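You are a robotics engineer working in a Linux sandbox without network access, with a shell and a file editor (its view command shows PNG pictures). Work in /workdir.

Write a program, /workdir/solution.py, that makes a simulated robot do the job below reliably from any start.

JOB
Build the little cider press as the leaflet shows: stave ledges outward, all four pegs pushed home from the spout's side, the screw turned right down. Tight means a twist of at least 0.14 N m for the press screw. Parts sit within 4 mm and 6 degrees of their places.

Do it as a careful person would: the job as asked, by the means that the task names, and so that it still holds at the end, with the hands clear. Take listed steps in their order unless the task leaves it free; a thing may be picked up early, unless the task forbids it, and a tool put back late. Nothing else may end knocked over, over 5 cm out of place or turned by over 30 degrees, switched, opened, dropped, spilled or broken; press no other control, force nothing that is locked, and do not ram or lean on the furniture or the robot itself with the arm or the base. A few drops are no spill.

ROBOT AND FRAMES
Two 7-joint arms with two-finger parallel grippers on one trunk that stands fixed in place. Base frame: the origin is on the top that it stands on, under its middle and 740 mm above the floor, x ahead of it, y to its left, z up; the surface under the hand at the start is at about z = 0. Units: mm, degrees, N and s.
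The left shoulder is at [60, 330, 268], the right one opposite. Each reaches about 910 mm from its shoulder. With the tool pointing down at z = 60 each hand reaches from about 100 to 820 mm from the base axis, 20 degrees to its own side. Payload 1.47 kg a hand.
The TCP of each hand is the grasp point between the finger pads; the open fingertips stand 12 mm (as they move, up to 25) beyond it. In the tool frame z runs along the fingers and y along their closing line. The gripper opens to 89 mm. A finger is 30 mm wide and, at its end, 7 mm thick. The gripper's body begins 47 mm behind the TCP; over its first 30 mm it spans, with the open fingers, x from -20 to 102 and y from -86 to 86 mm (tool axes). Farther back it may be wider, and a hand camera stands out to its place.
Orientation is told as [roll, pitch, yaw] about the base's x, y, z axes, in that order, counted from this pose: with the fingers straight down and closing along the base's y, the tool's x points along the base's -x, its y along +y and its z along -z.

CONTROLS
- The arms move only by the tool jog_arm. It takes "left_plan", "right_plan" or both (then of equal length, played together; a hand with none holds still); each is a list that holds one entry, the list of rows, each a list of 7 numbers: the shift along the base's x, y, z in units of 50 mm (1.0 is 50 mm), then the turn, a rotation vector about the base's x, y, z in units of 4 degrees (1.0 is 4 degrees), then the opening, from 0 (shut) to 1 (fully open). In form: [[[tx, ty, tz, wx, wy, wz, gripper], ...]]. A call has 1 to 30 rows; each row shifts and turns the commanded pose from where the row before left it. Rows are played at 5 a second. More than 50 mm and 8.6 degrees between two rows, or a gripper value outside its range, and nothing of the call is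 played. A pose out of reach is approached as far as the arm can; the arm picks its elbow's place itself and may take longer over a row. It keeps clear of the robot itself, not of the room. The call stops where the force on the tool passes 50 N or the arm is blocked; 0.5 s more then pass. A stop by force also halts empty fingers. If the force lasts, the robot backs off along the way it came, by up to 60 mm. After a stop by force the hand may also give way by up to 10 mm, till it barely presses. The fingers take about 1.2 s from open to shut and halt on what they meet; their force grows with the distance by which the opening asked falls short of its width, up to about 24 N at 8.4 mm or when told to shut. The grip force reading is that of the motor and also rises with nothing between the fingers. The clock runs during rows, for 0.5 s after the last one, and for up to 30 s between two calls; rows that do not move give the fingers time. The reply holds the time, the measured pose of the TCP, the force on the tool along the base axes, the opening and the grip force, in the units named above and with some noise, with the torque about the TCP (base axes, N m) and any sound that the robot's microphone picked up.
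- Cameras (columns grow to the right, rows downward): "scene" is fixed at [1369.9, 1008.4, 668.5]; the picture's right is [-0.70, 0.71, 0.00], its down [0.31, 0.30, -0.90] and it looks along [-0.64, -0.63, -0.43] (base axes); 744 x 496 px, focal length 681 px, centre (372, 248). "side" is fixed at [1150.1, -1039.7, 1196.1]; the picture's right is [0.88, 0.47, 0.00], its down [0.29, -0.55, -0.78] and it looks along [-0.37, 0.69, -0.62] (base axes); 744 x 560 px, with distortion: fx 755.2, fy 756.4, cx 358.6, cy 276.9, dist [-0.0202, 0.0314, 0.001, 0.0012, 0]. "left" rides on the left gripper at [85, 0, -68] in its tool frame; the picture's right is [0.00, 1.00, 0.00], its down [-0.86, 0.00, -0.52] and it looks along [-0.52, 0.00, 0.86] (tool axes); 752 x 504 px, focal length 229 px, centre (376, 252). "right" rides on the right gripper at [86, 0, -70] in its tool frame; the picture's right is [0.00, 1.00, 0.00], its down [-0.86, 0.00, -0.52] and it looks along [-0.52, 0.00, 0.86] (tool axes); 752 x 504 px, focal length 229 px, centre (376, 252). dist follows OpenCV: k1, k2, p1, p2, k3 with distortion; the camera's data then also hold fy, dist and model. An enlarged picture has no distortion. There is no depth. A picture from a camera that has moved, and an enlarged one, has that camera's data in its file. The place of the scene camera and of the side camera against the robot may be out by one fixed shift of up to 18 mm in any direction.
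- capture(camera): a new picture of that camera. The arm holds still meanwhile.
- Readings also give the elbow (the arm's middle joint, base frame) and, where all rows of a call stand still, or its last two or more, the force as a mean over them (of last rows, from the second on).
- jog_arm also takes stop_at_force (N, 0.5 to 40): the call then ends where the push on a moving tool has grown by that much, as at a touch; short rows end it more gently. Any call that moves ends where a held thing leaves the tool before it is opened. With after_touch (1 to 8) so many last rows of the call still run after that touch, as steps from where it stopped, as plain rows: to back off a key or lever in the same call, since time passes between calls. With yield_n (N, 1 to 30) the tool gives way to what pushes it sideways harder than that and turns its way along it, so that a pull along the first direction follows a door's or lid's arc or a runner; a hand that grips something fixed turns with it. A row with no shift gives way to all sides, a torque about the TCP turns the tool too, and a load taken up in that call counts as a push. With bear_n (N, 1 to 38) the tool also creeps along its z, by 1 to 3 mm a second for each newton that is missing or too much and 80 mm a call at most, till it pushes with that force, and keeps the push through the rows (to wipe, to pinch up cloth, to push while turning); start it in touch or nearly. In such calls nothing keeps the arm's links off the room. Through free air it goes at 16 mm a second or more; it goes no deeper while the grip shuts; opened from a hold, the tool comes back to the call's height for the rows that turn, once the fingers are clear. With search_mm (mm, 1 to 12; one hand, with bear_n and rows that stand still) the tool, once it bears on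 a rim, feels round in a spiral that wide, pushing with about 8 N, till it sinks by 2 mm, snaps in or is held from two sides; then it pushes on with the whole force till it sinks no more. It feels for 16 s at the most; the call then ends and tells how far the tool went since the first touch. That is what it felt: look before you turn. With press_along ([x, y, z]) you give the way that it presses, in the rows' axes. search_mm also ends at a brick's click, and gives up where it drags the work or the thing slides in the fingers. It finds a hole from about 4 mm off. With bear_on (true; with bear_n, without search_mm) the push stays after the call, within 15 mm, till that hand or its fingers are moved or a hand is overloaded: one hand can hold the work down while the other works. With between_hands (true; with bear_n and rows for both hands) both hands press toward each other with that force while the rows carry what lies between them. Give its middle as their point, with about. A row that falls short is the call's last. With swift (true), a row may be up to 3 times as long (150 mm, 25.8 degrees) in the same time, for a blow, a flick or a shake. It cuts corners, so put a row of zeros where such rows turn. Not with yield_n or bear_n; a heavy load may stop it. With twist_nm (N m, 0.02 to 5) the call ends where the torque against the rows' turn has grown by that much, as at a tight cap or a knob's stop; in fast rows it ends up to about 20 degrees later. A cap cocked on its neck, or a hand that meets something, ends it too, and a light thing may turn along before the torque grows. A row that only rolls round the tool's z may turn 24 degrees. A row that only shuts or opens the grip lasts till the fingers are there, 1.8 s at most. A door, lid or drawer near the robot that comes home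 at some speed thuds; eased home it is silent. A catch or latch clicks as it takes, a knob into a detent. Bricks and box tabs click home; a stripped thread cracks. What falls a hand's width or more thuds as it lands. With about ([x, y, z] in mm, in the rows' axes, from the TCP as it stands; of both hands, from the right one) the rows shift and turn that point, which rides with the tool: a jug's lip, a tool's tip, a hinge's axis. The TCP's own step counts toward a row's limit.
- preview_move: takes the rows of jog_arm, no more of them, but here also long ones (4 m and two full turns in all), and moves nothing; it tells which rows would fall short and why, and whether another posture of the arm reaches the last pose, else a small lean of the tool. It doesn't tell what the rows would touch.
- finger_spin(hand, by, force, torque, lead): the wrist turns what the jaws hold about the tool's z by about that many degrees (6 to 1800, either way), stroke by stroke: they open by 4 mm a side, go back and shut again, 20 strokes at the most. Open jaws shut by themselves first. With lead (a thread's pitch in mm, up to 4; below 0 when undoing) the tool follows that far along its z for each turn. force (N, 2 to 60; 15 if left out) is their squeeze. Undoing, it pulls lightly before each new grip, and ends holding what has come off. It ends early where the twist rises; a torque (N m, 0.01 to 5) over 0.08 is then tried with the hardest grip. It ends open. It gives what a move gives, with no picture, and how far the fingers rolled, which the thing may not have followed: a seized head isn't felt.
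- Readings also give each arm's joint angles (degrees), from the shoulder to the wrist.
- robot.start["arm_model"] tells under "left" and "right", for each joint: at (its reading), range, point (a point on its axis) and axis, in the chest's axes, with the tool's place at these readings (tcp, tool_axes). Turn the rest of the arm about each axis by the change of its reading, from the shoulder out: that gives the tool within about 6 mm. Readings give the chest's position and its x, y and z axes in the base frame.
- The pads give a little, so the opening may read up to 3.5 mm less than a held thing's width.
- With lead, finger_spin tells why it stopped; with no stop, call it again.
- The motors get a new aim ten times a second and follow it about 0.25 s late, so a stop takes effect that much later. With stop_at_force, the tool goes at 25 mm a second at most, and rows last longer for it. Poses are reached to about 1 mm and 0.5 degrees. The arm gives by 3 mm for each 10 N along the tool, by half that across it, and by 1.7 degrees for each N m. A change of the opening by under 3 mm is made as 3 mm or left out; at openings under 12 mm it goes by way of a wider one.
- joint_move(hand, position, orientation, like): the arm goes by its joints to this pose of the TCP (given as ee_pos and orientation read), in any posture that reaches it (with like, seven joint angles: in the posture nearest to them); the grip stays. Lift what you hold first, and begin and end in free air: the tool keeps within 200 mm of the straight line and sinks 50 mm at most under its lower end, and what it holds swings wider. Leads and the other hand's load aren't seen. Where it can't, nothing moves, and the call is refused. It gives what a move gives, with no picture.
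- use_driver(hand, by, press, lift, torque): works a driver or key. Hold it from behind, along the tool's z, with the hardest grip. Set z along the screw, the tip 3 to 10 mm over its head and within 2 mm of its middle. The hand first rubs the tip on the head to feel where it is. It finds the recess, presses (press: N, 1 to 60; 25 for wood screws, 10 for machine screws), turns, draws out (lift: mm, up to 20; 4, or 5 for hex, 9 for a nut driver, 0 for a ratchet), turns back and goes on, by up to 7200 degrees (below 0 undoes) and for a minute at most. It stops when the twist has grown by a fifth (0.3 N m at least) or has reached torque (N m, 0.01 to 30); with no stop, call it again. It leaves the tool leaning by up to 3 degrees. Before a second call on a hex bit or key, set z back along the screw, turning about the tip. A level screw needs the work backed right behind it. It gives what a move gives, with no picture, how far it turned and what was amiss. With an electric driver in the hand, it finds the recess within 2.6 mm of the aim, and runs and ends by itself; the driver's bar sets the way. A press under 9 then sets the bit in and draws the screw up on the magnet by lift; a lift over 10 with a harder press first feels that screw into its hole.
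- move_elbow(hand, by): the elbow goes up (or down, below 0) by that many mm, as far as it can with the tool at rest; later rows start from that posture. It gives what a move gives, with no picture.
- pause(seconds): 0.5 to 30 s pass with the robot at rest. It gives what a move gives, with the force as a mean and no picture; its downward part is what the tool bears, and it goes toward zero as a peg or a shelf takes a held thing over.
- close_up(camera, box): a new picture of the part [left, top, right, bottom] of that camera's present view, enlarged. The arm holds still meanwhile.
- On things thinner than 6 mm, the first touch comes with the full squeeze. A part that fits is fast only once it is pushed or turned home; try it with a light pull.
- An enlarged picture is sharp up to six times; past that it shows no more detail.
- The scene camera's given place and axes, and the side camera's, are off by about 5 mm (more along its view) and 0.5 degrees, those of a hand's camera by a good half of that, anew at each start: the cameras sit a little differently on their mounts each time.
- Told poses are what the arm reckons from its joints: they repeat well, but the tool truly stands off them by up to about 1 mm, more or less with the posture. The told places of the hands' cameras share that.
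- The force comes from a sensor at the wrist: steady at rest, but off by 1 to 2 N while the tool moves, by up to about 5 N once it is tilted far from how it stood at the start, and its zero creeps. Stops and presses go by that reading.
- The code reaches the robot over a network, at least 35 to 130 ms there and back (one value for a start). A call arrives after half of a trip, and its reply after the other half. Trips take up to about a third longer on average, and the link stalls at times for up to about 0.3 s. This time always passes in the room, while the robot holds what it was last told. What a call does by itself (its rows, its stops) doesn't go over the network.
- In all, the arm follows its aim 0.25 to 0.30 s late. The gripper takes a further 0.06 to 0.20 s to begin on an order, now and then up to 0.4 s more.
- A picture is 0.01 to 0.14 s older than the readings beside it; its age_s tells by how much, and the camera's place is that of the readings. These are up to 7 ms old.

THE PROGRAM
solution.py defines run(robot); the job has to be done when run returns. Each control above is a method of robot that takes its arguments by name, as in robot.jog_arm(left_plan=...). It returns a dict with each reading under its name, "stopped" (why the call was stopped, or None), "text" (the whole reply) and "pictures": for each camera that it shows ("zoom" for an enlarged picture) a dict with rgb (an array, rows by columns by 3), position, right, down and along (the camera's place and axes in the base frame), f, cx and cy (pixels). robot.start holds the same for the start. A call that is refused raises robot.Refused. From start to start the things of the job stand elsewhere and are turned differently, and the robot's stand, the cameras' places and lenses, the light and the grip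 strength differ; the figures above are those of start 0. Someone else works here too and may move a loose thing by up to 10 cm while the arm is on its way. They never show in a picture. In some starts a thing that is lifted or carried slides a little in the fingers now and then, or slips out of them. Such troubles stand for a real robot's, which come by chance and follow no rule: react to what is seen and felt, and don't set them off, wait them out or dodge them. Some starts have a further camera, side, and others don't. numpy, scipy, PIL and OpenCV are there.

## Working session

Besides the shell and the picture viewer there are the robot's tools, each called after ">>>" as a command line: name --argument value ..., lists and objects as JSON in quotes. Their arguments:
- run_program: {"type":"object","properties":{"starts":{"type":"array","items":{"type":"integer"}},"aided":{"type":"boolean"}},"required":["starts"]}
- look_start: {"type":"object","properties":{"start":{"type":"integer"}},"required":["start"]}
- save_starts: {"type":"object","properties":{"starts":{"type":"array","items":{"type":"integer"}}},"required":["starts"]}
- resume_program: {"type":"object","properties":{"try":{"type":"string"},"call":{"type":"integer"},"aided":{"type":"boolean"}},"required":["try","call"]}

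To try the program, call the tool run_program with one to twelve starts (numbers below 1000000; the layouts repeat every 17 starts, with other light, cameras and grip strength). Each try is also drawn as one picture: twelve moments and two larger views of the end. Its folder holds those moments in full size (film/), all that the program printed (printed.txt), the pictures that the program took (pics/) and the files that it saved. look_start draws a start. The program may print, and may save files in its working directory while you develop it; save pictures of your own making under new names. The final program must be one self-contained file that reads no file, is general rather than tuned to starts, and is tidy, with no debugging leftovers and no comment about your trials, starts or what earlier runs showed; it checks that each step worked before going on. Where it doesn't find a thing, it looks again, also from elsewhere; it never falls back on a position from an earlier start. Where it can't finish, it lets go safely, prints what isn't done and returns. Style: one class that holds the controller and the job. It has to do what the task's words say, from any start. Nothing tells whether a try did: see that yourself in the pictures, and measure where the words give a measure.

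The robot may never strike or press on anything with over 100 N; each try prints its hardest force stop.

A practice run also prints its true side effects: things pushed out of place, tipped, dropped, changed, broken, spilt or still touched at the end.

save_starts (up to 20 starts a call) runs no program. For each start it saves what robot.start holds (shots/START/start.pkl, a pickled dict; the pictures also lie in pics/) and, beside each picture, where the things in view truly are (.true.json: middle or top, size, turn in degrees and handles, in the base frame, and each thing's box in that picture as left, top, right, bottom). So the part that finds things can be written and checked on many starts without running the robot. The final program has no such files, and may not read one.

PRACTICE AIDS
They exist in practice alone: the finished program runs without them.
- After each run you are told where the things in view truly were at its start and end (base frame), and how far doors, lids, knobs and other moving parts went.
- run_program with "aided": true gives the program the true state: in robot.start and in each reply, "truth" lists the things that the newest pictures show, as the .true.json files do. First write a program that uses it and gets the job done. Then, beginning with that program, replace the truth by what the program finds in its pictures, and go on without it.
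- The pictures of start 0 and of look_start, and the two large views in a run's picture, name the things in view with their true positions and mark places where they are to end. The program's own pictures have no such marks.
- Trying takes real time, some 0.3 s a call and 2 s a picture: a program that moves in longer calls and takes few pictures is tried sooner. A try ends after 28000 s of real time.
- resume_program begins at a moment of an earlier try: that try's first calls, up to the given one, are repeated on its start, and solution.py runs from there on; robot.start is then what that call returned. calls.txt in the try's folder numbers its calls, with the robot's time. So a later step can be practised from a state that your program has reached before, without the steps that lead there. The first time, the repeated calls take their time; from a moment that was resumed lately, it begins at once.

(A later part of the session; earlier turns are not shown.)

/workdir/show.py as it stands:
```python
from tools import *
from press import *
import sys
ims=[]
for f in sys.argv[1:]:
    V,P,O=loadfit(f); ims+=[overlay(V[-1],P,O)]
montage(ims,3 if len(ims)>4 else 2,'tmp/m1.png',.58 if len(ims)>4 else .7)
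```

>>> run_program --starts '[204,205,206,207,208,209,210,211,212,213]'

```text
start 204: the program ran to its end; ended at 1346 s after 573 calls; force stops 0; side effects: none; picture: runs/042_start204/film.png
truly, at the start (base frame, mm): press bed middle [486.0, 190.0, 36.0], turned 101.0 degrees; basket stave middle [603.0, -235.0, 58.0], turned -2.0 degrees; basket stave middle [606.0, -185.0, 58.0], turned -2.0 degrees; basket stave middle [608.0, -135.0, 58.0], turned -2.0 degrees; basket stave middle [610.0, -85.0, 58.0], turned -2.0 degrees; basket stave middle [612.0, -35.0, 58.0], turned -2.0 degrees; basket stave middle [531.0, -232.0, 58.0], turned -2.0 degrees; basket stave middle [534.0, -182.0, 58.0], turned -2.0 degrees; basket stave middle [536.0, -132.0, 58.0], turned -2.0 degrees; basket stave middle [538.0, -82.0, 58.0], turned -2.0 degrees; basket stave middle [540.0, -32.0, 58.0], turned -2.0 degrees; iron hoop middle [425.0, -182.0, 18.0], turned 88.0 degrees; pressing plate middle [447.0, 497.0, 62.0], turned -97.0 degrees; oak upright middle [292.0, 432.0, 101.0], turned 50.0 degrees; oak upright middle [327.0, 529.0, 101.0], turned 159.0 degrees; dark peg middle [666.0, 362.0, 6.0], turned -127.0 degrees
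truly, at the end (base frame, mm): press bed middle [486.0, 190.0, 36.0], turned 101.0 degrees; basket stave middle [423.0, 194.0, 102.0], turned 172.0 degrees; basket stave middle [452.0, 141.0, 102.0], turned -115.0 degrees; basket stave middle [484.0, 137.0, 102.0], turned -80.0 degrees; basket stave middle [640.0, -350.0, 6.0], turned -180.0 degrees; basket stave middle [612.0, -35.0, 58.0], turned -2.0 degrees; basket stave middle [429.0, 163.0, 102.0], turned -152.0 degrees; basket stave middle [512.0, 153.0, 102.0], turned -43.0 degrees; basket stave middle [536.0, -132.0, 58.0], turned -2.0 degrees; basket stave middle [538.0, -82.0, 58.0], turned -2.0 degrees; basket stave middle [540.0, -32.0, 58.0], turned -2.0 degrees; iron hoop middle [425.0, -182.0, 18.0], turned 88.0 degrees; pressing plate middle [447.0, 497.0, 62.0], turned -97.0 degrees; oak upright middle [292.0, 432.0, 101.0], turned 50.0 degrees; oak upright middle [327.0, 529.0, 101.0], turned 159.0 degrees; dark peg middle [666.0, 362.0, 6.0], turned -127.0 degrees
228 DROP stave [ 534. -182.  195.]; 230 stave slipped right hand.; 277 DROP stave [610. -85. 152.]; 279 stave slipped right hand.; 573 Not done: staves, hoop, pressing plate, uprights, lower pegs, crossbeam, upper pegs, screw.
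placed 5 real 6042

start 205: the program ran to its end; ended at 1160 s after 554 calls; force stops 0; side effects: none; picture: runs/042_start205/film.png
truly, at the start (base frame, mm): press bed middle [448.0, 190.0, 36.0], turned 81.0 degrees; basket stave middle [619.0, -222.0, 58.0], turned 3.0 degrees; basket stave middle [617.0, -172.0, 58.0], turned 3.0 degrees; basket stave middle [614.0, -122.0, 58.0], turned 3.0 degrees; basket stave middle [611.0, -72.0, 58.0], turned 3.0 degrees; basket stave middle [609.0, -22.0, 58.0], turned 3.0 degrees; basket stave middle [548.0, -226.0, 58.0], turned 3.0 degrees; basket stave middle [545.0, -176.0, 58.0], turned 3.0 degrees; basket stave middle [542.0, -126.0, 58.0], turned 3.0 degrees; basket stave middle [539.0, -76.0, 58.0], turned 3.0 degrees; basket stave middle [537.0, -26.0, 58.0], turned 3.0 degrees; iron hoop middle [423.0, -203.0, 18.0], turned -94.0 degrees; pressing plate middle [452.0, 464.0, 62.0], turned -112.0 degrees; oak upright middle [300.0, 421.0, 101.0], turned 74.0 degrees; oak upright middle [297.0, 515.0, 101.0], turned 150.0 degrees; dark peg middle [583.0, 395.0, 22.0], turned 90.0 degrees
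truly, at the end (base frame, mm): press bed middle [448.0, 190.0, 36.0], turned 81.0 degrees; basket stave middle [390.0, 216.0, 102.0], turned 153.0 degrees; basket stave middle [400.0, 155.0, 102.0], turned -135.0 degrees; basket stave middle [385.0, 184.0, 102.0], turned -171.0 degrees; basket stave middle [582.0, -134.0, 16.0], turned 61.0 degrees; basket stave middle [483.0, 169.0, 102.0], turned -27.0 degrees; basket stave middle [460.0, 146.0, 102.0], turned -63.0 degrees; basket stave middle [473.0, 229.0, 102.0], turned 45.0 degrees; basket stave middle [428.0, 141.0, 102.0], turned -99.0 degrees; basket stave middle [413.0, 238.0, 102.0], turned 117.0 degrees; basket stave middle [488.0, 201.0, 102.0], turned 9.0 degrees; iron hoop middle [422.0, -203.0, 18.0], turned -94.0 degrees; pressing plate middle [452.0, 464.0, 62.0], turned -112.0 degrees; oak upright middle [300.0, 421.0, 101.0], turned 74.0 degrees; oak upright middle [297.0, 515.0, 101.0], turned 150.0 degrees; dark peg middle [583.0, 395.0, 22.0], turned 90.0 degrees
8.]; 234 stave slipped right hand.; 284 DROP stave [601. -62. 233.]; 286 stave slipped left hand.; 316 missed stave.; 406 DROP stave [536. -26. 177.]; 408 stave slipped left hand.; 477 missed stave.; 487 missed stave.; 498 missed stave.; 509 stave cannot be gripped.; 534 missed stave.; 543 missed stave.; 552 missed stave.; 554 Not done: staves, hoop, pressing plate, uprights, lower pegs, crossbeam, upper pegs, screw.
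placed 9 real 3787

start 206: the program ran to its end; ended at 1894 s after 743 calls; force stops 0; side effects: fp stave7 on the floor; picture: runs/042_start206/film.png
truly, at the start (base frame, mm): press bed middle [507.0, 182.0, 36.0], turned 85.0 degrees; basket stave middle [602.0, -241.0, 58.0], turned -4.0 degrees; basket stave middle [606.0, -191.0, 58.0], turned -4.0 degrees; basket stave middle [609.0, -141.0, 58.0], turned -4.0 degrees; basket stave middle [612.0, -91.0, 58.0], turned -4.0 degrees; basket stave middle [616.0, -41.0, 58.0], turned -4.0 degrees; basket stave middle [531.0, -236.0, 58.0], turned -4.0 degrees; basket stave middle [534.0, -186.0, 58.0], turned -4.0 degrees; basket stave middle [537.0, -136.0, 58.0], turned -4.0 degrees; basket stave middle [540.0, -86.0, 58.0], turned -4.0 degrees; basket stave middle [544.0, -36.0, 58.0], turned -4.0 degrees; iron hoop middle [426.0, -184.0, 18.0], turned 86.0 degrees; pressing plate middle [473.0, 468.0, 62.0], turned 1.0 degrees; oak upright middle [312.0, 432.0, 101.0], turned 179.0 degrees; oak upright middle [311.0, 520.0, 101.0], turned -130.0 degrees; dark peg middle [599.0, 419.0, 22.0], turned 92.0 degrees
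truly, at the end (base frame, mm): press bed middle [507.0, 182.0, 36.0], turned 85.0 degrees; basket stave middle [448.0, 203.0, 102.0], turned 157.0 degrees; basket stave middle [462.0, 144.0, 102.0], turned -131.0 degrees; basket stave middle [491.0, 132.0, 102.0], turned -95.0 degrees; basket stave middle [523.0, 139.0, 102.0], turned -59.0 degrees; basket stave middle [546.0, 195.0, 102.0], turned 13.0 degrees; basket stave middle [445.0, 171.0, 102.0], turned -167.0 degrees; basket stave middle [452.0, -185.0, 25.0], turned -176.0 degrees; basket stave middle [840.0, -359.0, -734.0], turned -85.0 degrees; basket stave middle [500.0, 235.0, 102.0], turned 85.0 degrees; basket stave middle [640.0, -380.0, 6.0], turned 180.0 degrees; iron hoop middle [426.0, -185.0, 18.0], turned 85.0 degrees; pressing plate middle [473.0, 468.0, 62.0], turned 1.0 degrees; oak upright middle [312.0, 432.0, 101.0], turned 179.0 degrees; oak upright middle [311.0, 520.0, 101.0], turned -130.0 degrees; dark peg middle [599.0, 419.0, 22.0], turned 92.0 degrees
227 DROP stave [ 534. -186.  213.]; 229 stave slipped right hand.; 302 DROP stave [ 550. -106.  248.]; 304 stave slipped left hand.; 398 stave is caught.; 434 DROP stave [543. -36. 172.]; 436 stave slipped left hand.; 743 Not done: staves, hoop, pressing plate, uprights, lower pegs, crossbeam, upper pegs, screw.
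placed 7 real 7116

start 207: the program ran to its end; ended at 1027 s after 495 calls; force stops 0; side effects: none; picture: runs/042_start207/film.png
truly, at the start (base frame, mm): press bed middle [493.0, 204.0, 36.0], turned 173.0 degrees; basket stave middle [626.0, -187.0, 58.0], turned 7.0 degrees; basket stave middle [620.0, -137.0, 58.0], turned 7.0 degrees; basket stave middle [614.0, -87.0, 58.0], turned 7.0 degrees; basket stave middle [608.0, -38.0, 58.0], turned 7.0 degrees; basket stave middle [602.0, 12.0, 58.0], turned 7.0 degrees; basket stave middle [555.0, -195.0, 58.0], turned 7.0 degrees; basket stave middle [548.0, -146.0, 58.0], turned 7.0 degrees; basket stave middle [542.0, -96.0, 58.0], turned 7.0 degrees; basket stave middle [536.0, -47.0, 58.0], turned 7.0 degrees; basket stave middle [530.0, 3.0, 58.0], turned 7.0 degrees; iron hoop middle [442.0, -164.0, 18.0], turned 97.0 degrees; pressing plate middle [474.0, 428.0, 62.0], turned 77.0 degrees; oak upright middle [387.0, 408.0, 112.0], turned 93.0 degrees; oak upright middle [285.0, 444.0, 101.0], turned -134.0 degrees; dark peg middle [631.0, 382.0, 15.0], turned -24.0 degrees
truly, at the end (base frame, mm): press bed middle [493.0, 204.0, 36.0], turned 173.0 degrees; basket stave middle [632.0, -234.0, 6.0], turned -170.0 degrees; basket stave middle [440.0, 199.0, 102.0], turned 173.0 degrees; basket stave middle [514.0, 239.0, 102.0], turned 65.0 degrees; basket stave middle [446.0, 168.0, 102.0], turned -151.0 degrees; basket stave middle [543.0, 186.0, 102.0], turned -7.0 degrees; basket stave middle [469.0, 146.0, 102.0], turned -115.0 degrees; basket stave middle [529.0, 157.0, 102.0], turned -43.0 degrees; basket stave middle [501.0, 142.0, 102.0], turned -79.0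 degrees; basket stave middle [537.0, 218.0, 102.0], turned 29.0 degrees; basket stave middle [482.0, 244.0, 102.0], turned 101.0 degrees; iron hoop middle [442.0, -164.0, 18.0], turned 97.0 degrees; pressing plate middle [474.0, 428.0, 62.0], turned 77.0 degrees; oak upright middle [387.0, 408.0, 112.0], turned 93.0 degrees; oak upright middle [285.0, 444.0, 101.0], turned -134.0 degrees; dark peg middle [631.0, 382.0, 15.0], turned -24.0 degrees
127 DROP stave [ 624. -170.  241.]; 129 stave slipped right hand.; 150 missed stave.; 211 DROP stave [609. -75. 269.]; 213 stave slipped right hand.; 440 missed stave.; 449 missed stave.; 449 stave cannot be gripped.; 474 missed stave.; 483 missed stave.; 492 missed stave.; 492 stave cannot be gripped.; 494 Not done: staves, hoop, pressing plate, uprights, lower pegs, crossbeam, upper pegs, screw.
placed 9 real 4401

start 208: the program ran to its end; ended at 990 s after 532 calls; force stops 0; side effects: none; picture: runs/042_start208/film.png
truly, at the start (base frame, mm): press bed middle [463.0, 197.0, 36.0], turned 85.0 degrees; basket stave middle [615.0, -243.0, 58.0], turned -4.0 degrees; basket stave middle [619.0, -193.0, 58.0], turned -4.0 degrees; basket stave middle [623.0, -143.0, 58.0], turned -4.0 degrees; basket stave middle [627.0, -93.0, 58.0], turned -4.0 degrees; basket stave middle [631.0, -43.0, 58.0], turned -4.0 degrees; basket stave middle [543.0, -237.0, 58.0], turned -4.0 degrees; basket stave middle [547.0, -187.0, 58.0], turned -4.0 degrees; basket stave middle [551.0, -138.0, 58.0], turned -4.0 degrees; basket stave middle [555.0, -88.0, 58.0], turned -4.0 degrees; basket stave middle [559.0, -38.0, 58.0], turned -4.0 degrees; iron hoop middle [426.0, -205.0, 18.0], turned 67.0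 degrees; pressing plate middle [469.0, 455.0, 62.0], turned 81.0 degrees; oak upright middle [313.0, 339.0, 101.0], turned 95.0 degrees; oak upright middle [454.0, 524.0, 44.0], turned -53.0 degrees; dark peg middle [678.0, 414.0, 6.0], turned 168.0 degrees
truly, at the end (base frame, mm): press bed middle [463.0, 197.0, 36.0], turned 85.0 degrees; basket stave middle [403.0, 218.0, 102.0], turned 157.0 degrees; basket stave middle [417.0, 159.0, 102.0], turned -131.0 degrees; basket stave middle [401.0, 187.0, 102.0], turned -167.0 degrees; basket stave middle [499.0, 178.0, 102.0], turned -23.0 degrees; basket stave middle [486.0, 237.0, 102.0], turned 49.0 degrees; basket stave middle [478.0, 153.0, 102.0], turned -59.0 degrees; basket stave middle [447.0, 146.0, 102.0], turned -95.0 degrees; basket stave middle [424.0, 242.0, 102.0], turned 121.0 degrees; basket stave middle [502.0, 209.0, 102.0], turned 13.0 degrees; basket stave middle [456.0, 250.0, 102.0], turned 85.0 degrees; iron hoop middle [451.0, 198.0, 142.0], turned -95.0 degrees; pressing plate middle [469.0, 455.0, 62.0], turned 81.0 degrees; oak upright middle [313.0, 339.0, 101.0], turned 95.0 degrees; oak upright middle [454.0, 524.0, 44.0], turned -53.0 degrees; dark peg middle [678.0, 414.0, 6.0], turned 168.0 degrees
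296 DROP stave [ 539. -125.  254.]; 298 stave slipped left hand.; 351 DROP stave [ 500. -117.  175.]; 353 stave slipped left hand.; 404 DROP stave [499. -80. 238.]; 406 stave slipped left hand.; 427 missed stave.; 531 Not done: hoop, pressing plate, uprights, lower pegs, crossbeam, upper pegs, screw.
placed 11 real 2763

start 209: the program ran to its end; ended at 2027 s after 925 calls; force stops 0; side effects: fp stave7 on the floor; picture: runs/042_start209/film.png
truly, at the start (base frame, mm): press bed middle [465.0, 195.0, 36.0], turned 85.0 degrees; basket stave middle [603.0, -246.0, 58.0], turned -6.0 degrees; basket stave middle [609.0, -196.0, 58.0], turned -6.0 degrees; basket stave middle [614.0, -147.0, 58.0], turned -6.0 degrees; basket stave middle [620.0, -97.0, 58.0], turned -6.0 degrees; basket stave middle [626.0, -47.0, 58.0], turned -6.0 degrees; basket stave middle [531.0, -238.0, 58.0], turned -6.0 degrees; basket stave middle [537.0, -188.0, 58.0], turned -6.0 degrees; basket stave middle [543.0, -138.0, 58.0], turned -6.0 degrees; basket stave middle [548.0, -89.0, 58.0], turned -6.0 degrees; basket stave middle [554.0, -39.0, 58.0], turned -6.0 degrees; iron hoop middle [429.0, -181.0, 18.0], turned 84.0 degrees; pressing plate middle [480.0, 474.0, 62.0], turned -17.0 degrees; oak upright middle [297.0, 519.0, 101.0], turned -86.0 degrees; oak upright middle [329.0, 414.0, 101.0], turned -48.0 degrees; dark peg middle [680.0, 399.0, 6.0], turned -111.0 degrees
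truly, at the end (base frame, mm): press bed middle [465.0, 195.0, 36.0], turned 85.0 degrees; basket stave middle [406.0, 217.0, 102.0], turned 157.0 degrees; basket stave middle [419.0, 157.0, 102.0], turned -131.0 degrees; basket stave middle [403.0, 185.0, 102.0], turned -167.0 degrees; basket stave middle [585.0, -137.0, 23.0], turned -6.0 degrees; basket stave middle [501.0, 175.0, 102.0], turned -23.0 degrees; basket stave middle [480.0, 151.0, 102.0], turned -59.0 degrees; basket stave middle [448.0, 145.0, 102.0], turned -95.0 degrees; basket stave middle [993.0, -67.0, -734.0], turned -75.0 degrees; basket stave middle [488.0, 235.0, 102.0], turned 48.0 degrees; basket stave middle [504.0, 208.0, 102.0], turned 13.0 degrees; iron hoop middle [429.0, -181.0, 18.0], turned 83.0 degrees; pressing plate middle [480.0, 474.0, 62.0], turned -17.0 degrees; oak upright middle [297.0, 519.0, 101.0], turned -86.0 degrees; oak upright middle [329.0, 414.0, 101.0], turned -48.0 degrees; dark peg middle [680.0, 399.0, 6.0], turned -111.0 degrees
185 DROP stave [ 532. -237.  153.]; 187 stave slipped right hand.; 309 DROP stave [620. -97. 179.]; 311 stave slipped right hand.; 340 stave is caught.; 378 DROP stave [ 553. -107.  220.]; 380 stave slipped left hand.; 514 stave gone; 665 a stave was not found.; 794 a stave was not found.; 923 a stave was not found.; 925 Not done: staves, hoop, pressing plate, uprights, lower pegs, crossbeam, upper pegs, screw.
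placed 8 real 4661

start 210: the program ran to its end; ended at 1071 s after 577 calls; force stops 0; side effects: none; picture: runs/042_start210/film.png
truly, at the start (base frame, mm): press bed middle [475.0, 188.0, 36.0], turned 90.0 degrees; basket stave middle [615.0, -228.0, 58.0], turned 5.0 degrees; basket stave middle [611.0, -178.0, 58.0], turned 5.0 degrees; basket stave middle [607.0, -128.0, 58.0], turned 5.0 degrees; basket stave middle [603.0, -78.0, 58.0], turned 5.0 degrees; basket stave middle [599.0, -28.0, 58.0], turned 5.0 degrees; basket stave middle [543.0, -234.0, 58.0], turned 5.0 degrees; basket stave middle [539.0, -184.0, 58.0], turned 5.0 degrees; basket stave middle [535.0, -134.0, 58.0], turned 5.0 degrees; basket stave middle [531.0, -84.0, 58.0], turned 5.0 degrees; basket stave middle [527.0, -34.0, 58.0], turned 5.0 degrees; iron hoop middle [432.0, -197.0, 18.0], turned 95.0 degrees; pressing plate middle [482.0, 456.0, 62.0], turned 88.0 degrees; oak upright middle [415.0, 367.0, 24.0], turned -77.0 degrees; oak upright middle [289.0, 389.0, 101.0], turned 138.0 degrees; dark peg middle [579.0, 393.0, 22.0], turned 88.0 degrees
truly, at the end (base frame, mm): press bed middle [475.0, 188.0, 36.0], turned 90.0 degrees; basket stave middle [414.0, 203.0, 102.0], turned 162.0 degrees; basket stave middle [433.0, 145.0, 102.0], turned -126.0 degrees; basket stave middle [415.0, 171.0, 102.0], turned -162.0 degrees; basket stave middle [513.0, 172.0, 102.0], turned -17.0 degrees; basket stave middle [494.0, 230.0, 102.0], turned 54.0 degrees; basket stave middle [494.0, 146.0, 102.0], turned -53.0 degrees; basket stave middle [463.0, 136.0, 102.0], turned -90.0 degrees; basket stave middle [433.0, 230.0, 102.0], turned 126.0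 degrees; basket stave middle [512.0, 204.0, 102.0], turned 19.0 degrees; basket stave middle [463.0, 240.0, 102.0], turned 90.0 degrees; iron hoop middle [463.0, 188.0, 142.0], turned -90.0 degrees; pressing plate middle [482.0, 456.0, 62.0], turned 88.0 degrees; oak upright middle [415.0, 367.0, 24.0], turned -77.0 degrees; oak upright middle [289.0, 389.0, 101.0], turned 138.0 degrees; dark peg middle [579.0, 393.0, 22.0], turned 88.0 degrees
175 DROP stave [ 549. -219.  212.]; 177 stave slipped right hand.; 277 stave gone; 391 DROP stave [ 539. -122.  155.]; 393 stave slipped right hand.; 491 DROP stave [525. -23. 259.]; 493 stave slipped left hand.; 577 Not done: hoop, pressing plate, uprights, lower pegs, crossbeam, upper pegs, screw.
placed 11 real 3141

start 211: the program ran to its end; ended at 1172 s after 620 calls; force stops 0; side effects: none; picture: runs/042_start211/film.png
truly, at the start (base frame, mm): press bed middle [445.0, 173.0, 36.0], turned 90.0 degrees; basket stave middle [609.0, -244.0, 58.0], turned -5.0 degrees; basket stave middle [613.0, -194.0, 58.0], turned -5.0 degrees; basket stave middle [617.0, -144.0, 58.0], turned -5.0 degrees; basket stave middle [621.0, -95.0, 58.0], turned -5.0 degrees; basket stave middle [625.0, -45.0, 58.0], turned -5.0 degrees; basket stave middle [537.0, -238.0, 58.0], turned -5.0 degrees; basket stave middle [541.0, -188.0, 58.0], turned -5.0 degrees; basket stave middle [545.0, -138.0, 58.0], turned -5.0 degrees; basket stave middle [549.0, -89.0, 58.0], turned -5.0 degrees; basket stave middle [553.0, -39.0, 58.0], turned -5.0 degrees; iron hoop middle [433.0, -184.0, 18.0], turned 85.0 degrees; pressing plate middle [474.0, 499.0, 62.0], turned -18.0 degrees; oak upright middle [324.0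, 421.0, 101.0], turned -128.0 degrees; oak upright middle [291.0, 531.0, 101.0], turned -54.0 degrees; dark peg middle [679.0, 389.0, 10.0], turned -87.0 degrees
truly, at the end (base frame, mm): press bed middle [445.0, 173.0, 36.0], turned 90.0 degrees; basket stave middle [433.0, 225.0, 102.0], turned 90.0 degrees; basket stave middle [384.0, 189.0, 102.0], turned 162.0 degrees; basket stave middle [403.0, 131.0, 102.0], turned -126.0 degrees; basket stave middle [384.0, 157.0, 102.0], turned -162.0 degrees; basket stave middle [433.0, 122.0, 102.0], turned -89.0 degrees; basket stave middle [464.0, 216.0, 102.0], turned 55.0 degrees; basket stave middle [464.0, 132.0, 102.0], turned -54.0 degrees; basket stave middle [483.0, 157.0, 102.0], turned -18.0 degrees; basket stave middle [403.0, 215.0, 102.0], turned 126.0 degrees; basket stave middle [482.0, 190.0, 102.0], turned 18.0 degrees; iron hoop middle [434.0, 173.0, 142.0], turned -90.0 degrees; pressing plate middle [474.0, 499.0, 62.0], turned -18.0 degrees; oak upright middle [324.0, 421.0, 101.0], turned -128.0 degrees; oak upright middle [291.0, 531.0, 101.0], turned -54.0 degrees; dark peg middle [679.0, 389.0, 10.0], turned -87.0 degrees
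164 DROP stave [ 607. -225.  241.]; 166 stave slipped right hand.; 187 missed stave.; 223 DROP stave [ 537. -238.  213.]; 225 stave slipped right hand.; 344 DROP stave [607. -69. 270.]; 346 stave slipped right hand.; 392 there is no free way for right arm.; 532 missed stave.; 541 missed stave.; 618 Not done: hoop, pressing plate, uprights, lower pegs, crossbeam, upper pegs, screw.
placed 11 real 2797

start 212: the program ran to its end; ended at 1535 s after 659 calls; force stops 0; side effects: none; picture: runs/042_start212/film.png
truly, at the start (base frame, mm): press bed middle [487.0, 198.0, 36.0], turned 89.0 degrees; basket stave middle [611.0, -234.0, 58.0], turned -1.0 degrees; basket stave middle [612.0, -184.0, 58.0], turned -1.0 degrees; basket stave middle [613.0, -134.0, 58.0], turned -1.0 degrees; basket stave middle [614.0, -84.0, 58.0], turned -1.0 degrees; basket stave middle [614.0, -34.0, 58.0], turned -1.0 degrees; basket stave middle [539.0, -233.0, 58.0], turned -1.0 degrees; basket stave middle [540.0, -183.0, 58.0], turned -1.0 degrees; basket stave middle [541.0, -133.0, 58.0], turned -1.0 degrees; basket stave middle [542.0, -83.0, 58.0], turned -1.0 degrees; basket stave middle [542.0, -33.0, 58.0], turned -1.0 degrees; iron hoop middle [432.0, -186.0, 18.0], turned 89.0 degrees; pressing plate middle [485.0, 455.0, 62.0], turned 90.0 degrees; oak upright middle [328.0, 560.0, 101.0], turned 134.0 degrees; oak upright middle [439.0, 563.0, 25.0], turned -113.0 degrees; dark peg middle [583.0, 395.0, 22.0], turned 90.0 degrees
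truly, at the end (base frame, mm): press bed middle [487.0, 198.0, 36.0], turned 89.0 degrees; basket stave middle [524.0, 182.0, 102.0], turned -19.0 degrees; basket stave middle [427.0, 215.0, 102.0], turned 161.0 degrees; basket stave middle [426.0, 183.0, 102.0], turned -163.0 degrees; basket stave middle [640.0, 69.0, 6.0], turned 180.0 degrees; basket stave middle [614.0, -34.0, 58.0], turned -1.0 degrees; basket stave middle [444.0, 157.0, 102.0], turned -127.0 degrees; basket stave middle [474.0, 147.0, 102.0], turned -91.0 degrees; basket stave middle [541.0, -133.0, 58.0], turned -1.0 degrees; basket stave middle [542.0, -83.0, 58.0], turned -1.0 degrees; basket stave middle [542.0, -33.0, 58.0], turned -1.0 degrees; iron hoop middle [432.0, -186.0, 18.0], turned 89.0 degrees; pressing plate middle [485.0, 455.0, 62.0], turned 90.0 degrees; oak upright middle [328.0, 560.0, 101.0], turned 134.0 degrees; oak upright middle [439.0, 563.0, 25.0], turned -113.0 degrees; dark peg middle [583.0, 395.0, 22.0], turned 90.0 degrees
154 DROP stave [ 614. -214.  240.]; 156 stave slipped right hand.; 379 DROP stave [614. -84. 184.]; 381 stave slipped right hand.; 659 Not done: staves, hoop, pressing plate, uprights, lower pegs, crossbeam, upper pegs, screw.
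placed 5 real 6530

start 213: the program ran to its end; ended at 915 s after 516 calls; force stops 0; side effects: none; picture: runs/042_start213/film.png
truly, at the start (base frame, mm): press bed middle [498.0, 198.0, 36.0], turned 90.0 degrees; basket stave middle [618.0, -243.0, 58.0], turned 5.0 degrees; basket stave middle [614.0, -193.0, 58.0], turned 5.0 degrees; basket stave middle [609.0, -144.0, 58.0], turned 5.0 degrees; basket stave middle [605.0, -94.0, 58.0], turned 5.0 degrees; basket stave middle [601.0, -44.0, 58.0], turned 5.0 degrees; basket stave middle [546.0, -249.0, 58.0], turned 5.0 degrees; basket stave middle [542.0, -200.0, 58.0], turned 5.0 degrees; basket stave middle [538.0, -150.0, 58.0], turned 5.0 degrees; basket stave middle [533.0, -100.0, 58.0], turned 5.0 degrees; basket stave middle [529.0, -50.0, 58.0], turned 5.0 degrees; iron hoop middle [435.0, -214.0, 18.0], turned 95.0 degrees; pressing plate middle [499.0, 463.0, 62.0], turned 90.0 degrees; oak upright middle [342.0, 384.0, 21.0], turned -153.0 degrees; oak upright middle [303.0, 525.0, 101.0], turned 101.0 degrees; dark peg middle [629.0, 380.0, 15.0], turned -143.0 degrees
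truly, at the end (base frame, mm): press bed middle [498.0, 198.0, 36.0], turned 90.0 degrees; basket stave middle [438.0, 181.0, 102.0], turned -162.0 degrees; basket stave middle [438.0, 214.0, 102.0], turned 161.0 degrees; basket stave middle [456.0, 156.0, 102.0], turned -126.0 degrees; basket stave middle [517.0, 240.0, 102.0], turned 54.0 degrees; basket stave middle [536.0, 182.0, 102.0], turned -18.0 degrees; basket stave middle [487.0, 146.0, 102.0], turned -90.0 degrees; basket stave middle [517.0, 156.0, 102.0], turned -54.0 degrees; basket stave middle [536.0, 213.0, 102.0], turned 18.0 degrees; basket stave middle [487.0, 250.0, 102.0], turned 90.0 degrees; basket stave middle [457.0, 240.0, 102.0], turned 126.0 degrees; iron hoop middle [486.0, 197.0, 142.0], turned -90.0 degrees; pressing plate middle [499.0, 463.0, 62.0], turned 90.0 degrees; oak upright middle [342.0, 384.0, 21.0], turned -153.0 degrees; oak upright middle [303.0, 525.0, 101.0], turned 101.0 degrees; dark peg middle [629.0, 380.0, 15.0], turned -143.0 degrees
150 DROP stave [ 614. -193.  227.]; 152 stave slipped right hand.; 272 DROP stave [ 542. -199.  227.]; 274 stave slipped right hand.; 353 DROP stave [617. -44. 228.]; 355 stave slipped left hand.; 514 Not done: hoop, pressing plate, uprights, lower pegs, crossbeam, upper pegs, screw.
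placed 11 real 2966
```

```bash
cd /workdir; ./lh 042_start204 277 420 190 | grep -v "^[0-9]* #  " | head -24; echo; ./lh 042_start212 154 480 190 | grep -v "^[0-9]* #  " | head -44
```

```text
279 # EXC the stave slipped out of the right hand
290 # 291 survey_again [610. -85. 310.] new [('stave', ([616.7, -85.1, 27.8], [166.2, 75.0, 170.4]), np.float64(0.6))] missing {} 79
290 # 291 aside stave
290 # inspect stave ([616.7, -85.1, 27.8], [166.2, 75.0, 170.4]) right grip ([-23.4, 0.0, 36.5], [180.0, -70.0, 0.0]) 27
301 # put stave right cost 20.2 ([592.0, -350.0, 5.5], [0.0, 90.0, 0.0])
310 # 311 aside stave
310 # inspect stave ([591.6, -350.5, 6.5], [54.5, 89.7, 54.7]) right grip ([-20.9, 0.0, 15.0], [180.0, -90.0, 0.0]) 27
321 # put stave right cost 17.0 ([592.0, -350.0, 5.5], [0.0, 90.0, 0.0])
330 # 331 aside stave
330 # inspect stave ([591.9, -349.2, 6.1], [-70.3, 89.9, -69.9]) right grip ([-20.9, 0.0, 15.0], [180.0, -90.0, 0.0]) 27
341 # put stave right cost 17.1 ([592.0, -350.0, 5.5], [0.0, 90.0, 0.0])
350 # 351 aside stave
350 # inspect stave ([592.7, -349.9, 6.1], [-64.9, 89.7, -64.6]) right grip ([-20.9, 0.0, 15.0], [180.0, -90.0, 0.0]) 27
361 # put stave right cost 17.1 ([592.0, -350.0, 5.5], [0.0, 90.0, 0.0])
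370 # 371 aside stave
370 # inspect stave ([592.8, -349.6, 6.2], [-36.7, 89.6, -36.5]) right grip ([-20.9, 0.0, 15.0], [180.0, -90.0, 0.0]) 27
381 # put stave right cost 17.1 ([592.0, -350.0, 5.5], [0.0, 90.0, 0.0])
390 # 391 aside stave
390 # inspect stave ([592.7, -349.7, 6.3], [116.1, 89.9, 116.1]) right grip ([-20.9, 0.0, 15.0], [180.0, -90.0, 0.0]) 27
401 # put stave right cost 17.0 ([592.0, -350.0, 5.5], [0.0, 90.0, 0.0])
410 # 411 aside stave
410 # inspect stave ([592.2, -350.2, 6.6], [-20.1, 89.9, -20.1]) right grip ([-20.9, 0.0, 15.0], [180.0, -90.0, 0.0]) 27
415 # inspect stave ([688.2, -350.4, 5.3], [-63.6, 89.6, 116.4]) right grip ([-25.0, 0.0, 76.5], [0.0, -60.0, 180.0]) 27
420 # inspect stave ([592.6, -350.1, 5.3], [-137.5, 89.3, -137.6]) right grip ([-20.9, 0.0, 15.0], [180.0, -90.0, 0.0]) 27

156 # EXC the stave slipped out of the right hand
167 # 168 survey_again [596. -53. 288.] new [] missing {'stave': 1} 74
180 # 181 survey_again [380. 500.   0.] new [] missing {'stave': 1} 64
193 # 194 survey_again [ 520. -130.    0.] new [] missing {'stave': 1} 65
204 # 205 survey_again [700. 130.   0.] new [('stave', ([608.4, -202.9, 41.6], [-93.1, -1.9, -107.9]), np.float64(0.59))] missing {} 90
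204 # 205 aside stave
204 # inspect stave ([614.1, -183.6, 11.5], [-1.2, -0.2, 0.4]) right grip ([0.0, 0.0, 91.0], [90.0, 0.0, 180.0]) 11
215 # put stave right cost 0.0 ([610.0, -350.0, 0.0], [0.0, 0.0, 0.0])
225 # inspect stave ([609.8, -351.0, 0.5], [0.2, -0.1, -0.2]) right grip ([0.0, 0.0, 91.0], [-90.0, 0.0, 180.0]) 11
236 # put stave right cost 0.2 [2]
248 # 250 aside stave
248 # inspect stave ([608.4, -202.9, 41.6], [-93.1, -1.9, -107.9]) right grip ([0.0, -19.7, 37.8], [-90.0, -70.0, 0.0]) 11
260 # put stave right cost 32.0 ([606.1, -346.1, 13.3], [-135.0, 0.0, -90.0])
270 # inspect stave ([605.8, -346.1, 13.5], [-135.1, 0.5, -90.0]) right grip ([0.0, -18.3, 66.9], [90.0, -75.0, 180.0]) 11
281 # put stave right cost 17.8 [7]
293 # inspect stave ([541.3, -233.0, 10.5], [-1.1, -0.4, 0.1]) right grip ([0.0, 0.0, 91.0], [90.0, 0.0, 180.0]) 11
306 # put stave right cost 0.5 [4]
318 # inspect stave ([614.5, -133.7, 10.9], [-1.3, -0.0, 0.2]) right grip ([0.0, 0.0, 91.0], [90.0, 0.0, 180.0]) 11
330 # put stave right cost 1.0 [3]
342 # inspect stave ([541.9, -182.7, 9.7], [-0.2, -0.3, -0.1]) right grip ([0.0, 0.0, 91.0], [90.0, 0.0, 180.0]) 11
354 # put stave right cost 0.7 [5]
366 # inspect stave ([615.7, -84.2, 10.1], [-0.7, -0.0, 0.2]) right grip ([0.0, 0.0, 91.0], [90.0, 0.0, 180.0]) 11
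378 # put stave right cost 1.3 [6]
381 # EXC the stave slipped out of the right hand
392 # 393 survey_again [614. -85. 310.] new [('stave', ([651.7, -98.2, 14.9], [-179.9, 78.2, 117.1]), np.float64(0.65))] missing {} 91
392 # 393 aside stave
392 # inspect stave ([651.7, -98.2, 14.9], [-179.9, 78.2, 117.1]) right grip ([-23.4, 0.0, 6.5], [180.0, -70.0, 0.0]) 27
403 # put stave right cost 23.0 ([592.0, 70.0, 5.5], [0.0, 90.0, 0.0])
413 # 414 aside stave
413 # inspect stave ([592.1, 71.3, 5.1], [-168.0, 89.8, -168.2]) left grip ([-22.9, 0.0, 62.0], [180.0, -90.0, 0.0]) 27
427 # put stave left cost 18.3 ([592.0, 70.0, 5.5], [0.0, 90.0, 0.0])
436 # 437 aside stave
436 # inspect stave ([592.8, 69.5, 6.9], [162.7, 89.8, 162.7]) left grip ([-20.9, 0.0, 62.0], [180.0, -90.0, 0.0]) 27
447 # put stave left cost 15.0 ([592.0, 70.0, 5.5], [0.0, 90.0, 0.0])
456 # 457 aside stave
456 # inspect stave ([592.6, 69.5, 8.1], [172.5, 89.0, 172.4]) left grip ([-20.9, 0.0, 62.0], [180.0, -90.0, 0.0]) 27
467 # put stave left cost 15.0 ([592.0, 70.0, 5.5], [0.0, 90.0, 0.0])
476 # 477 aside stave
476 # inspect stave ([592.8, 68.9, 8.0], [160.5, 88.8, 160.1]) left grip ([-20.9, 0.0, 62.0], [180.0, -90.0, 0.0]) 27
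```

```bash
cd /workdir && ./lh 042_start207 425 495 200 | grep -v "^[0-9]* #  stave" | head -24;  ./lg 042_start207 437 449 150 | grep -v '^#' | head -12; echo; ./lh 042_start205 460 555 200 | grep -v "^[0-9]* #  stave" | head -24; ls runs/042_start207 runs/042_start205 | grep "0[45].._inspect" | tr '\n' ' '
```

```text
425 #  enter True [ 0.05 -0.38  0.05 -0.09  0.26  0.21]
427 #  sits True short 0.6
427 # 429 aside stave
427 # inspect stave ([582.7, -242.8, 5.3], [127.6, -89.2, 62.5]) right grip ([20.9, 0.0, 15.0], [0.0, -90.0, 0.0]) 27
435 #  fit inspect stave [ 1.32 -0.63  0.91 -0.3  -0.6   0.48] s0.69/0.64
440 # 440 aside stave
440 # inspect stave ([583.5, -242.0, 6.7], [56.6, -89.7, 133.2]) right grip ([24.1, 0.0, 51.4], [180.0, -75.0, 180.0]) 27
444 #  fit inspect stave [ 0.62 -0.24  0.38  0.02 -0.09 -0.05] s0.69/0.67
449 # 449 aside stave
449 # EXC the stave cannot be gripped
459 # 460 survey_again [ 631. -233.    7.] new [('stave', ([579.9, -242.0, 8.0], [69.3, 87.4, 59.4]), np.float64(0.71))] missing {} 47
459 # 460 aside stave
459 # inspect stave ([579.9, -242.0, 8.0], [69.3, 87.4, 59.4]) right grip ([-20.9, 0.0, 80.0], [180.0, -90.0, 0.0]) 27
464 #  fit inspect stave [  0.73  -0.71   3.93   2.49  -0.1  177.61] s0.68/0.67
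464 # inspect stave ([583.9, -242.0, 7.3], [30.4, -89.7, 159.4]) right grip ([20.9, 0.0, 80.0], [0.0, -90.0, 0.0]) 27
469 #  fit inspect stave [-0.66 -0.31 -0.27  0.03 -0.36 -0.19] s0.67/0.64
474 # 474 aside stave
474 # inspect stave ([583.5, -241.7, 6.6], [34.4, -89.3, 155.4]) right grip ([20.9, 0.0, 15.0], [0.0, -90.0, 0.0]) 27
478 #  fit inspect stave [ 0.49  0.14  0.29 -0.14  0.6   0.19] s0.67/0.66
483 # 483 aside stave
483 # inspect stave ([583.9, -241.8, 7.1], [83.6, -89.9, 106.2]) right grip ([26.9, 0.0, 62.0], [0.0, -90.0, 0.0]) 27
487 #  fit inspect stave [-0.5  -0.   -0.29  0.24 -0.71 -0.15] s0.67/0.65
492 # 492 aside stave
492 # EXC the stave cannot be gripped
437 r 784.1 [597.9,-239.3,72.7] [0.3,0.1,-170.3] F [-0.94,0.73,0.55] T [-0.13,-0.16,0.0] g 34.6 
438 r 786.7 [598.5,-239.0,34.6] [0.3,-0.4,-170.3] F [-2.0,0.4,1.1] T [-0.08,-0.22,0.01] g 34.6 ["row 10: F
439 r 787.9 [598.6,-238.9,34.6] [0.3,-0.4,-170.3] F [-1.66,0.47,0.73] T [-0.09,-0.2,0.0] g 34.6 
440 r 789.7 [599.1,-238.7,84.8] [0.3,-0.3,-170.3] F [-1.31,0.49,0.38] T [-0.12,-0.17,-0.01] g 34.6 
441 joint r 821.0 [603.7,-283.7,118.4] [0.2,-15.0,-170.2] F [-1.1,0.8,0.4] T [-0.12,-0.18,0.03] g 34.6 
442 r 822.2 [603.9,-283.8,118.6] [0.2,-15.0,-170.2] F [-1.24,0.84,0.14] T [-0.13,-0.18,0.03] g 34.6 
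444 r 824.1 [646.9,-230.9,78.6] [0.2,-15.2,-170.2] F [-1.01,0.79,0.29] T [-0.08,-0.22,0.03] g 34.6 
446 r 826.8 [645.8,-230.1,74.4] [0.2,-15.3,-170.2] F [-1.1,0.56,0.2] T [-0.09,-0.21,0.03] g 34.6 
447 r 829.3 [636.5,-232.9,39.1] [0.2,-15.3,-170.2] F [-1.5,-1.2,1.8] T [-0.09,-0.18,0.05] g 34.6 ["row 10: F
448 r 830.5 [636.5,-232.9,39.1] [0.2,-15.3,-170.2] F [-1.62,-1.37,1.45] T [-0.11,-0.19,0.05] g 34.6 
449 r 832.5 [649.7,-230.0,87.3] [0.2,-15.2,-170.2] F [-1.15,0.74,0.37] T [-0.12,-0.17,0.03] g 34.6 

464 #  enter True [ 0.08  0.42  0.29  0.08 -0.12 -0.2 ]
466 #  sits True short -0.2
466 # 468 aside stave
466 # inspect stave ([579.2, -83.0, 18.3], [15.2, 85.6, 101.4]) left grip ([-20.9, 0.0, 80.0], [180.0, -90.0, 0.0]) 27
472 #  fit inspect stave [ 1.15 -0.79  2.42  0.43 -1.41 -4.78] s0.76/0.69
477 # 477 aside stave
477 # inspect stave ([578.7, -85.5, 17.0], [-130.0, 89.3, -43.4]) left grip ([-20.9, 0.0, 15.0], [180.0, -90.0, 0.0]) 27
482 #  fit inspect stave [ 0.39  0.33 -0.21 -0.16  0.43  0.01] s0.75/0.75
487 # 487 aside stave
487 # inspect stave ([579.0, -85.2, 16.6], [-164.6, 89.5, -78.1]) right grip ([-24.1, 0.0, 51.4], [0.0, -75.0, 180.0]) 27
493 #  fit inspect stave [ 0.02 -0.05  0.29 -0.04  0.4   0.  ] s0.78/0.74
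508 # 509 survey_again [ 582. -133.   16.] new [('stave', ([580.4, -85.1, 16.9], [0.0, 79.4, 86.5]), np.float64(0.79))] missing {} 45
508 # 509 aside stave
508 # EXC the stave cannot be gripped
519 # 520 survey_again [ 583. -133.   17.] new [('stave', ([580.3, -85.2, 16.5], [-1.0, 82.1, 85.5]), np.float64(0.78))] missing {} 43
519 # 520 aside stave
519 # inspect stave ([580.3, -85.2, 16.5], [-1.0, 82.1, 85.5]) right grip ([-25.0, 0.0, 76.5], [0.0, -60.0, 180.0]) 27
524 #  fit inspect stave [-1.04 -1.28  1.26 -0.04  1.02 -8.24] s0.75/0.72
524 # inspect stave ([578.9, -86.5, 17.3], [136.4, 89.5, -137.1]) right grip ([-25.0, 0.0, 76.5], [0.0, -60.0, 180.0]) 27
529 #  fit inspect stave [ 0.72  0.2  -0.97 -0.03 -0.06  0.11] s0.77/0.73
534 # 534 aside stave
534 # inspect stave ([579.1, -85.6, 16.6], [131.5, 89.6, -142.1]) right grip ([-20.9, 0.0, 15.0], [180.0, -90.0, 0.0]) 27
538 #  fit inspect stave [-0.12 -0.25  0.    0.01 -0.3  -0.45] s0.75/0.75
543 # 543 aside stave
fit0400_inspect.pkl fit0427_inspect.pkl fit0449_inspect.pkl fit0473_inspect.pkl fit0483_inspect.pkl fit0494_inspect.pkl fit0525_inspect.pkl fit0530_inspect.pkl fit0539_inspect.pkl fit0548_inspect.pkl fit0410_inspect.pkl fit0436_inspect.pkl fit0445_inspect.pkl fit0465_inspect.pkl fit0470_inspect.pkl fit0479_inspect.pkl fit0488_inspect.pkl 
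```

```bash
cd /workdir && ./p show.py '042_start207/fit0436_inspect*' '042_start207/fit0445_inspect*' '042_start205/fit0473_inspect*' '042_start205/fit0530_inspect*'; ./lg 042_start205 473 477 150 | grep -v '^#' | head -5;  ./lg 042_start205 484 486 150 | grep -v '^#' | head -5; ./lg 042_start205 531 533 150 | grep -v '^#' | head -5
```

```text
474 l 858.2 [584.0,-165.0,83.8] [0.3,0.6,93.6] F [0.36,0.21,-0.18] T [-0.03,0.11,0.01] g 35.2 
475 l 861.0 [584.5,-164.6,46.1] [0.3,0.5,93.6] F [-0.3,0.5,1.0] T [0.01,0.03,0.03] g 34.8 ["row 11: F
476 l 862.2 [584.6,-164.6,46.1] [0.3,0.5,93.6] F [0.06,0.32,0.79] T [-0.01,0.1,0.02] g 34.8 
477 l 864.4 [584.6,-163.8,95.6] [0.3,0.6,93.6] F [0.45,0.24,-0.17] T [0.02,0.08,0.02] g 35.2 
484 l 902.6 [580.5,-99.8,82.6] [0.4,0.1,93.6] F [0.48,0.1,-0.36] T [-0.01,0.05,0.01] g 35.2 
485 l 905.3 [581.3,-100.4,45.9] [0.3,0.0,93.6] F [0.0,0.4,1.1] T [0.05,0.08,0.03] g 34.8 ["row 11: F
486 l 906.5 [581.4,-100.5,45.9] [0.4,0.0,93.6] F [0.01,0.45,1.1] T [0.01,0.11,0.03] g 34.8 
531 r 1062.7 [585.8,-185.1,79.8] [0.5,-30.4,93.3] F [0.88,0.51,-0.37] T [-0.04,0.1,0.07] g 35.2 
532 r 1065.1 [584.6,-166.1,50.7] [0.0,-30.5,93.5] F [0.7,0.8,1.0] T [-0.01,0.1,0.08] g 34.8 ["row 9: F
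533 r 1066.3 [584.8,-166.6,50.7] [0.0,-30.5,93.5] F [0.53,1.34,1.39] T [-0.03,0.08,0.1] g 35.2 
```

View /workdir/tmp/m1.png

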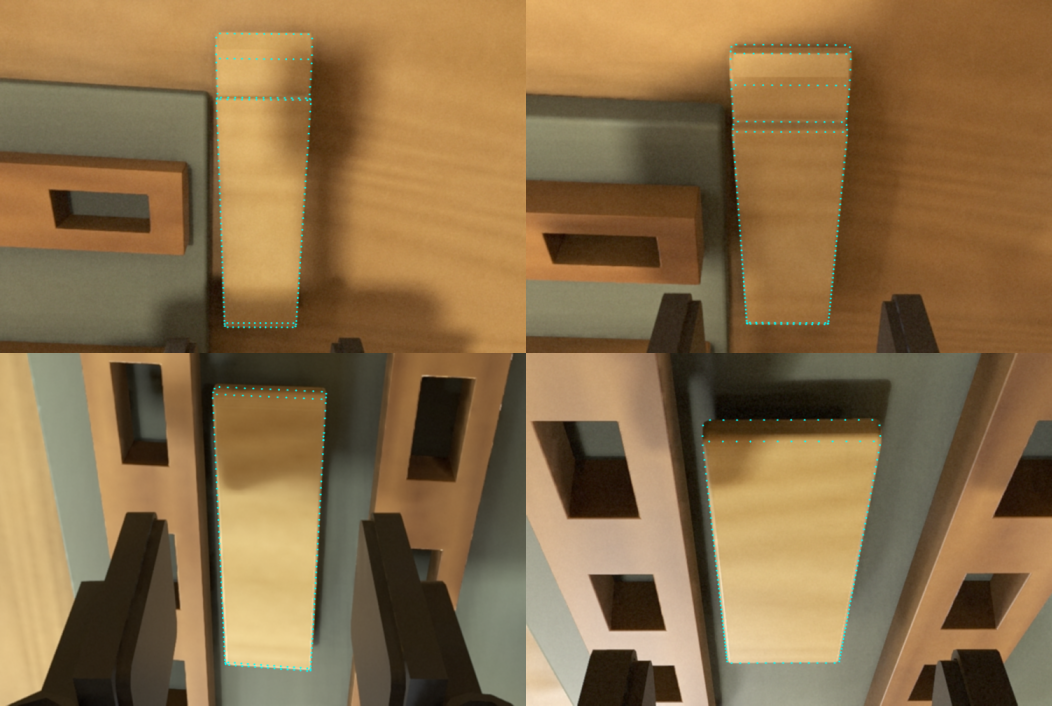

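```bash
cd /workdir && ./lh 042_start206 304 560 170 | grep -v "^[0-9]* #  " | head -34; echo; ./lh 042_start209 311 520 170 | grep -v "^[0-9]* #  " | grep -v "inspect.*0.0, 0.0, 91" | head -24
```

```text
304 # EXC the stave slipped out of the left hand
315 # 316 survey_again [570.  24. 307.] new [('stave', ([541.1, -86.6, 10.4], [-3.4, -5.6, 0.3]), np.float64(0.64))] missing {'stave': 1} 155
326 # 327 survey_again [543. -85.  57.] new [] missing {'stave': 1} 134
339 # 340 survey_again [ 520. -130.    0.] new [] missing {'stave': 1} 131
350 # 351 survey_again [700. 130.   0.] new [] missing {'stave': 1} 119
361 # 362 survey_again [ 700. -120.    0.] new [] missing {'stave': 1} 92
374 # 375 survey_again [520. 220.   0.] new [] missing {'stave': 1} 54
385 # 386 survey_again [330. -60.   0.] new [('stave', ([325.4, -74.5, 9.3], [91.0, 83.3, -176.8]), np.float64(0.41))] missing {} 44
385 # 386 aside stave
385 # inspect stave ([410.6, -194.8, 14.8], [-2.2, 76.0, -12.4]) left grip ([-22.1, 0.0, 67.9], [0.0, -75.0, 180.0]) 27
398 # EXC the stave is caught
398 # inspect stave ([541.1, -85.0, 12.8], [-4.6, -4.5, 0.8]) left grip ([0.0, 0.0, 91.0], [-90.0, 0.0, 180.0]) 11
409 # put stave left cost 0.8 [0]
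421 # inspect stave ([545.1, -35.7, 9.1], [-3.9, -0.0, -0.1]) left grip ([0.0, 0.0, 91.0], [90.0, 0.0, 180.0]) 11
433 # put stave left cost 1.0 [7]
436 # EXC the stave slipped out of the left hand
447 # 448 survey_again [543. -36. 310.] new [('stave', ([606.6, -41.4, 39.7], [176.9, 66.1, -179.2]), np.float64(0.66))] missing {} 51
447 # 448 aside stave
447 # inspect stave ([606.6, -41.4, 39.7], [176.9, 66.1, -179.2]) right grip ([-23.4, 0.0, 6.5], [180.0, -70.0, 0.0]) 27
460 # put stave right cost 23.1 ([592.0, -380.0, 5.5], [0.0, 90.0, 0.0])
470 # 471 aside stave
470 # inspect stave ([592.0, -379.8, 7.0], [33.2, 89.9, 33.5]) right grip ([-20.9, 0.0, 15.0], [180.0, -90.0, 0.0]) 27
481 # put stave right cost 17.0 ([592.0, -380.0, 5.5], [0.0, 90.0, 0.0])
490 # 491 aside stave
490 # inspect stave ([592.6, -379.6, 6.6], [-40.1, 89.7, -39.9]) right grip ([-20.9, 0.0, 15.0], [180.0, -90.0, 0.0]) 27
501 # put stave right cost 17.0 ([592.0, -380.0, 5.5], [0.0, 90.0, 0.0])
510 # 511 aside stave
510 # inspect stave ([592.4, -379.7, 6.5], [32.2, 89.8, 32.5]) right grip ([-20.9, 0.0, 15.0], [180.0, -90.0, 0.0]) 27
515 # inspect stave ([688.5, -380.4, 4.7], [-98.0, 89.2, 82.0]) right grip ([-26.0, 0.0, 69.0], [180.0, 75.0, 180.0]) 27
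520 # inspect stave ([592.6, -380.0, 5.2], [-74.7, 89.0, -74.4]) right grip ([-20.9, 0.0, 15.0], [180.0, -90.0, 0.0]) 27
531 # put stave right cost 17.5 ([592.0, -380.0, 5.5], [0.0, 90.0, 0.0])
540 # 541 aside stave
540 # inspect stave ([593.1, -379.2, 6.3], [-17.9, 89.7, -17.6]) right grip ([-20.9, 0.0, 15.0], [180.0, -90.0, 0.0]) 27
545 # inspect stave ([689.0, -379.4, 4.6], [-95.5, 89.8, 84.6]) right grip ([-26.0, 0.0, 69.0], [180.0, 75.0, 180.0]) 27

311 # EXC the stave slipped out of the right hand
322 # 323 survey_again [620. -97. 310.] new [('stave', ([575.6, -89.7, 19.4], [-0.4, 67.1, 76.2]), np.float64(0.73))] missing {} 67
322 # inspect stave ([575.6, -89.7, 19.4], [-0.4, 67.1, 76.2]) right grip ([-17.6, 0.0, 97.6], [0.0, -45.0, 180.0]) 27
327 # inspect stave ([575.7, -90.7, 19.6], [-7.4, 75.1, 69.7]) right grip ([-17.6, 0.0, 97.6], [0.0, -45.0, 180.0]) 27
340 # EXC the stave is caught
350 # put stave right cost 1.9 [7]
376 # put stave left cost 3.5 [9]
380 # EXC the stave slipped out of the left hand
391 # 392 survey_again [568.  25. 291.] new [] missing {'stave': 1} 121
404 # 405 survey_again [ 520. -130.    0.] new [] missing {'stave': 1} 146
415 # 416 survey_again [700. 130.   0.] new [] missing {'stave': 1} 167
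426 # 427 survey_again [ 700. -120.    0.] new [] missing {'stave': 1} 151
439 # 440 survey_again [520. 220.   0.] new [('stave', ([421.9, -48.4, 2.9], [176.8, -0.1, 0.3]), np.float64(0.44))] missing {} 77
450 # put stave left cost 0.5 [9]
474 # put stave left cost 1.0 [8]
486 # 488 aside screw
486 # inspect screw ([434.0, -50.6, 114.2], [-96.3, 0.2, -0.2]) left grip ([-0.0, -0.0, 5.0], [15.0, 0.0, 180.0]) 24
498 # put screw left cost 12.5 ([640.2, 70.1, 104.0], [-6.3, 0.2, -0.2])
513 # EXC the stave is not where it was
```

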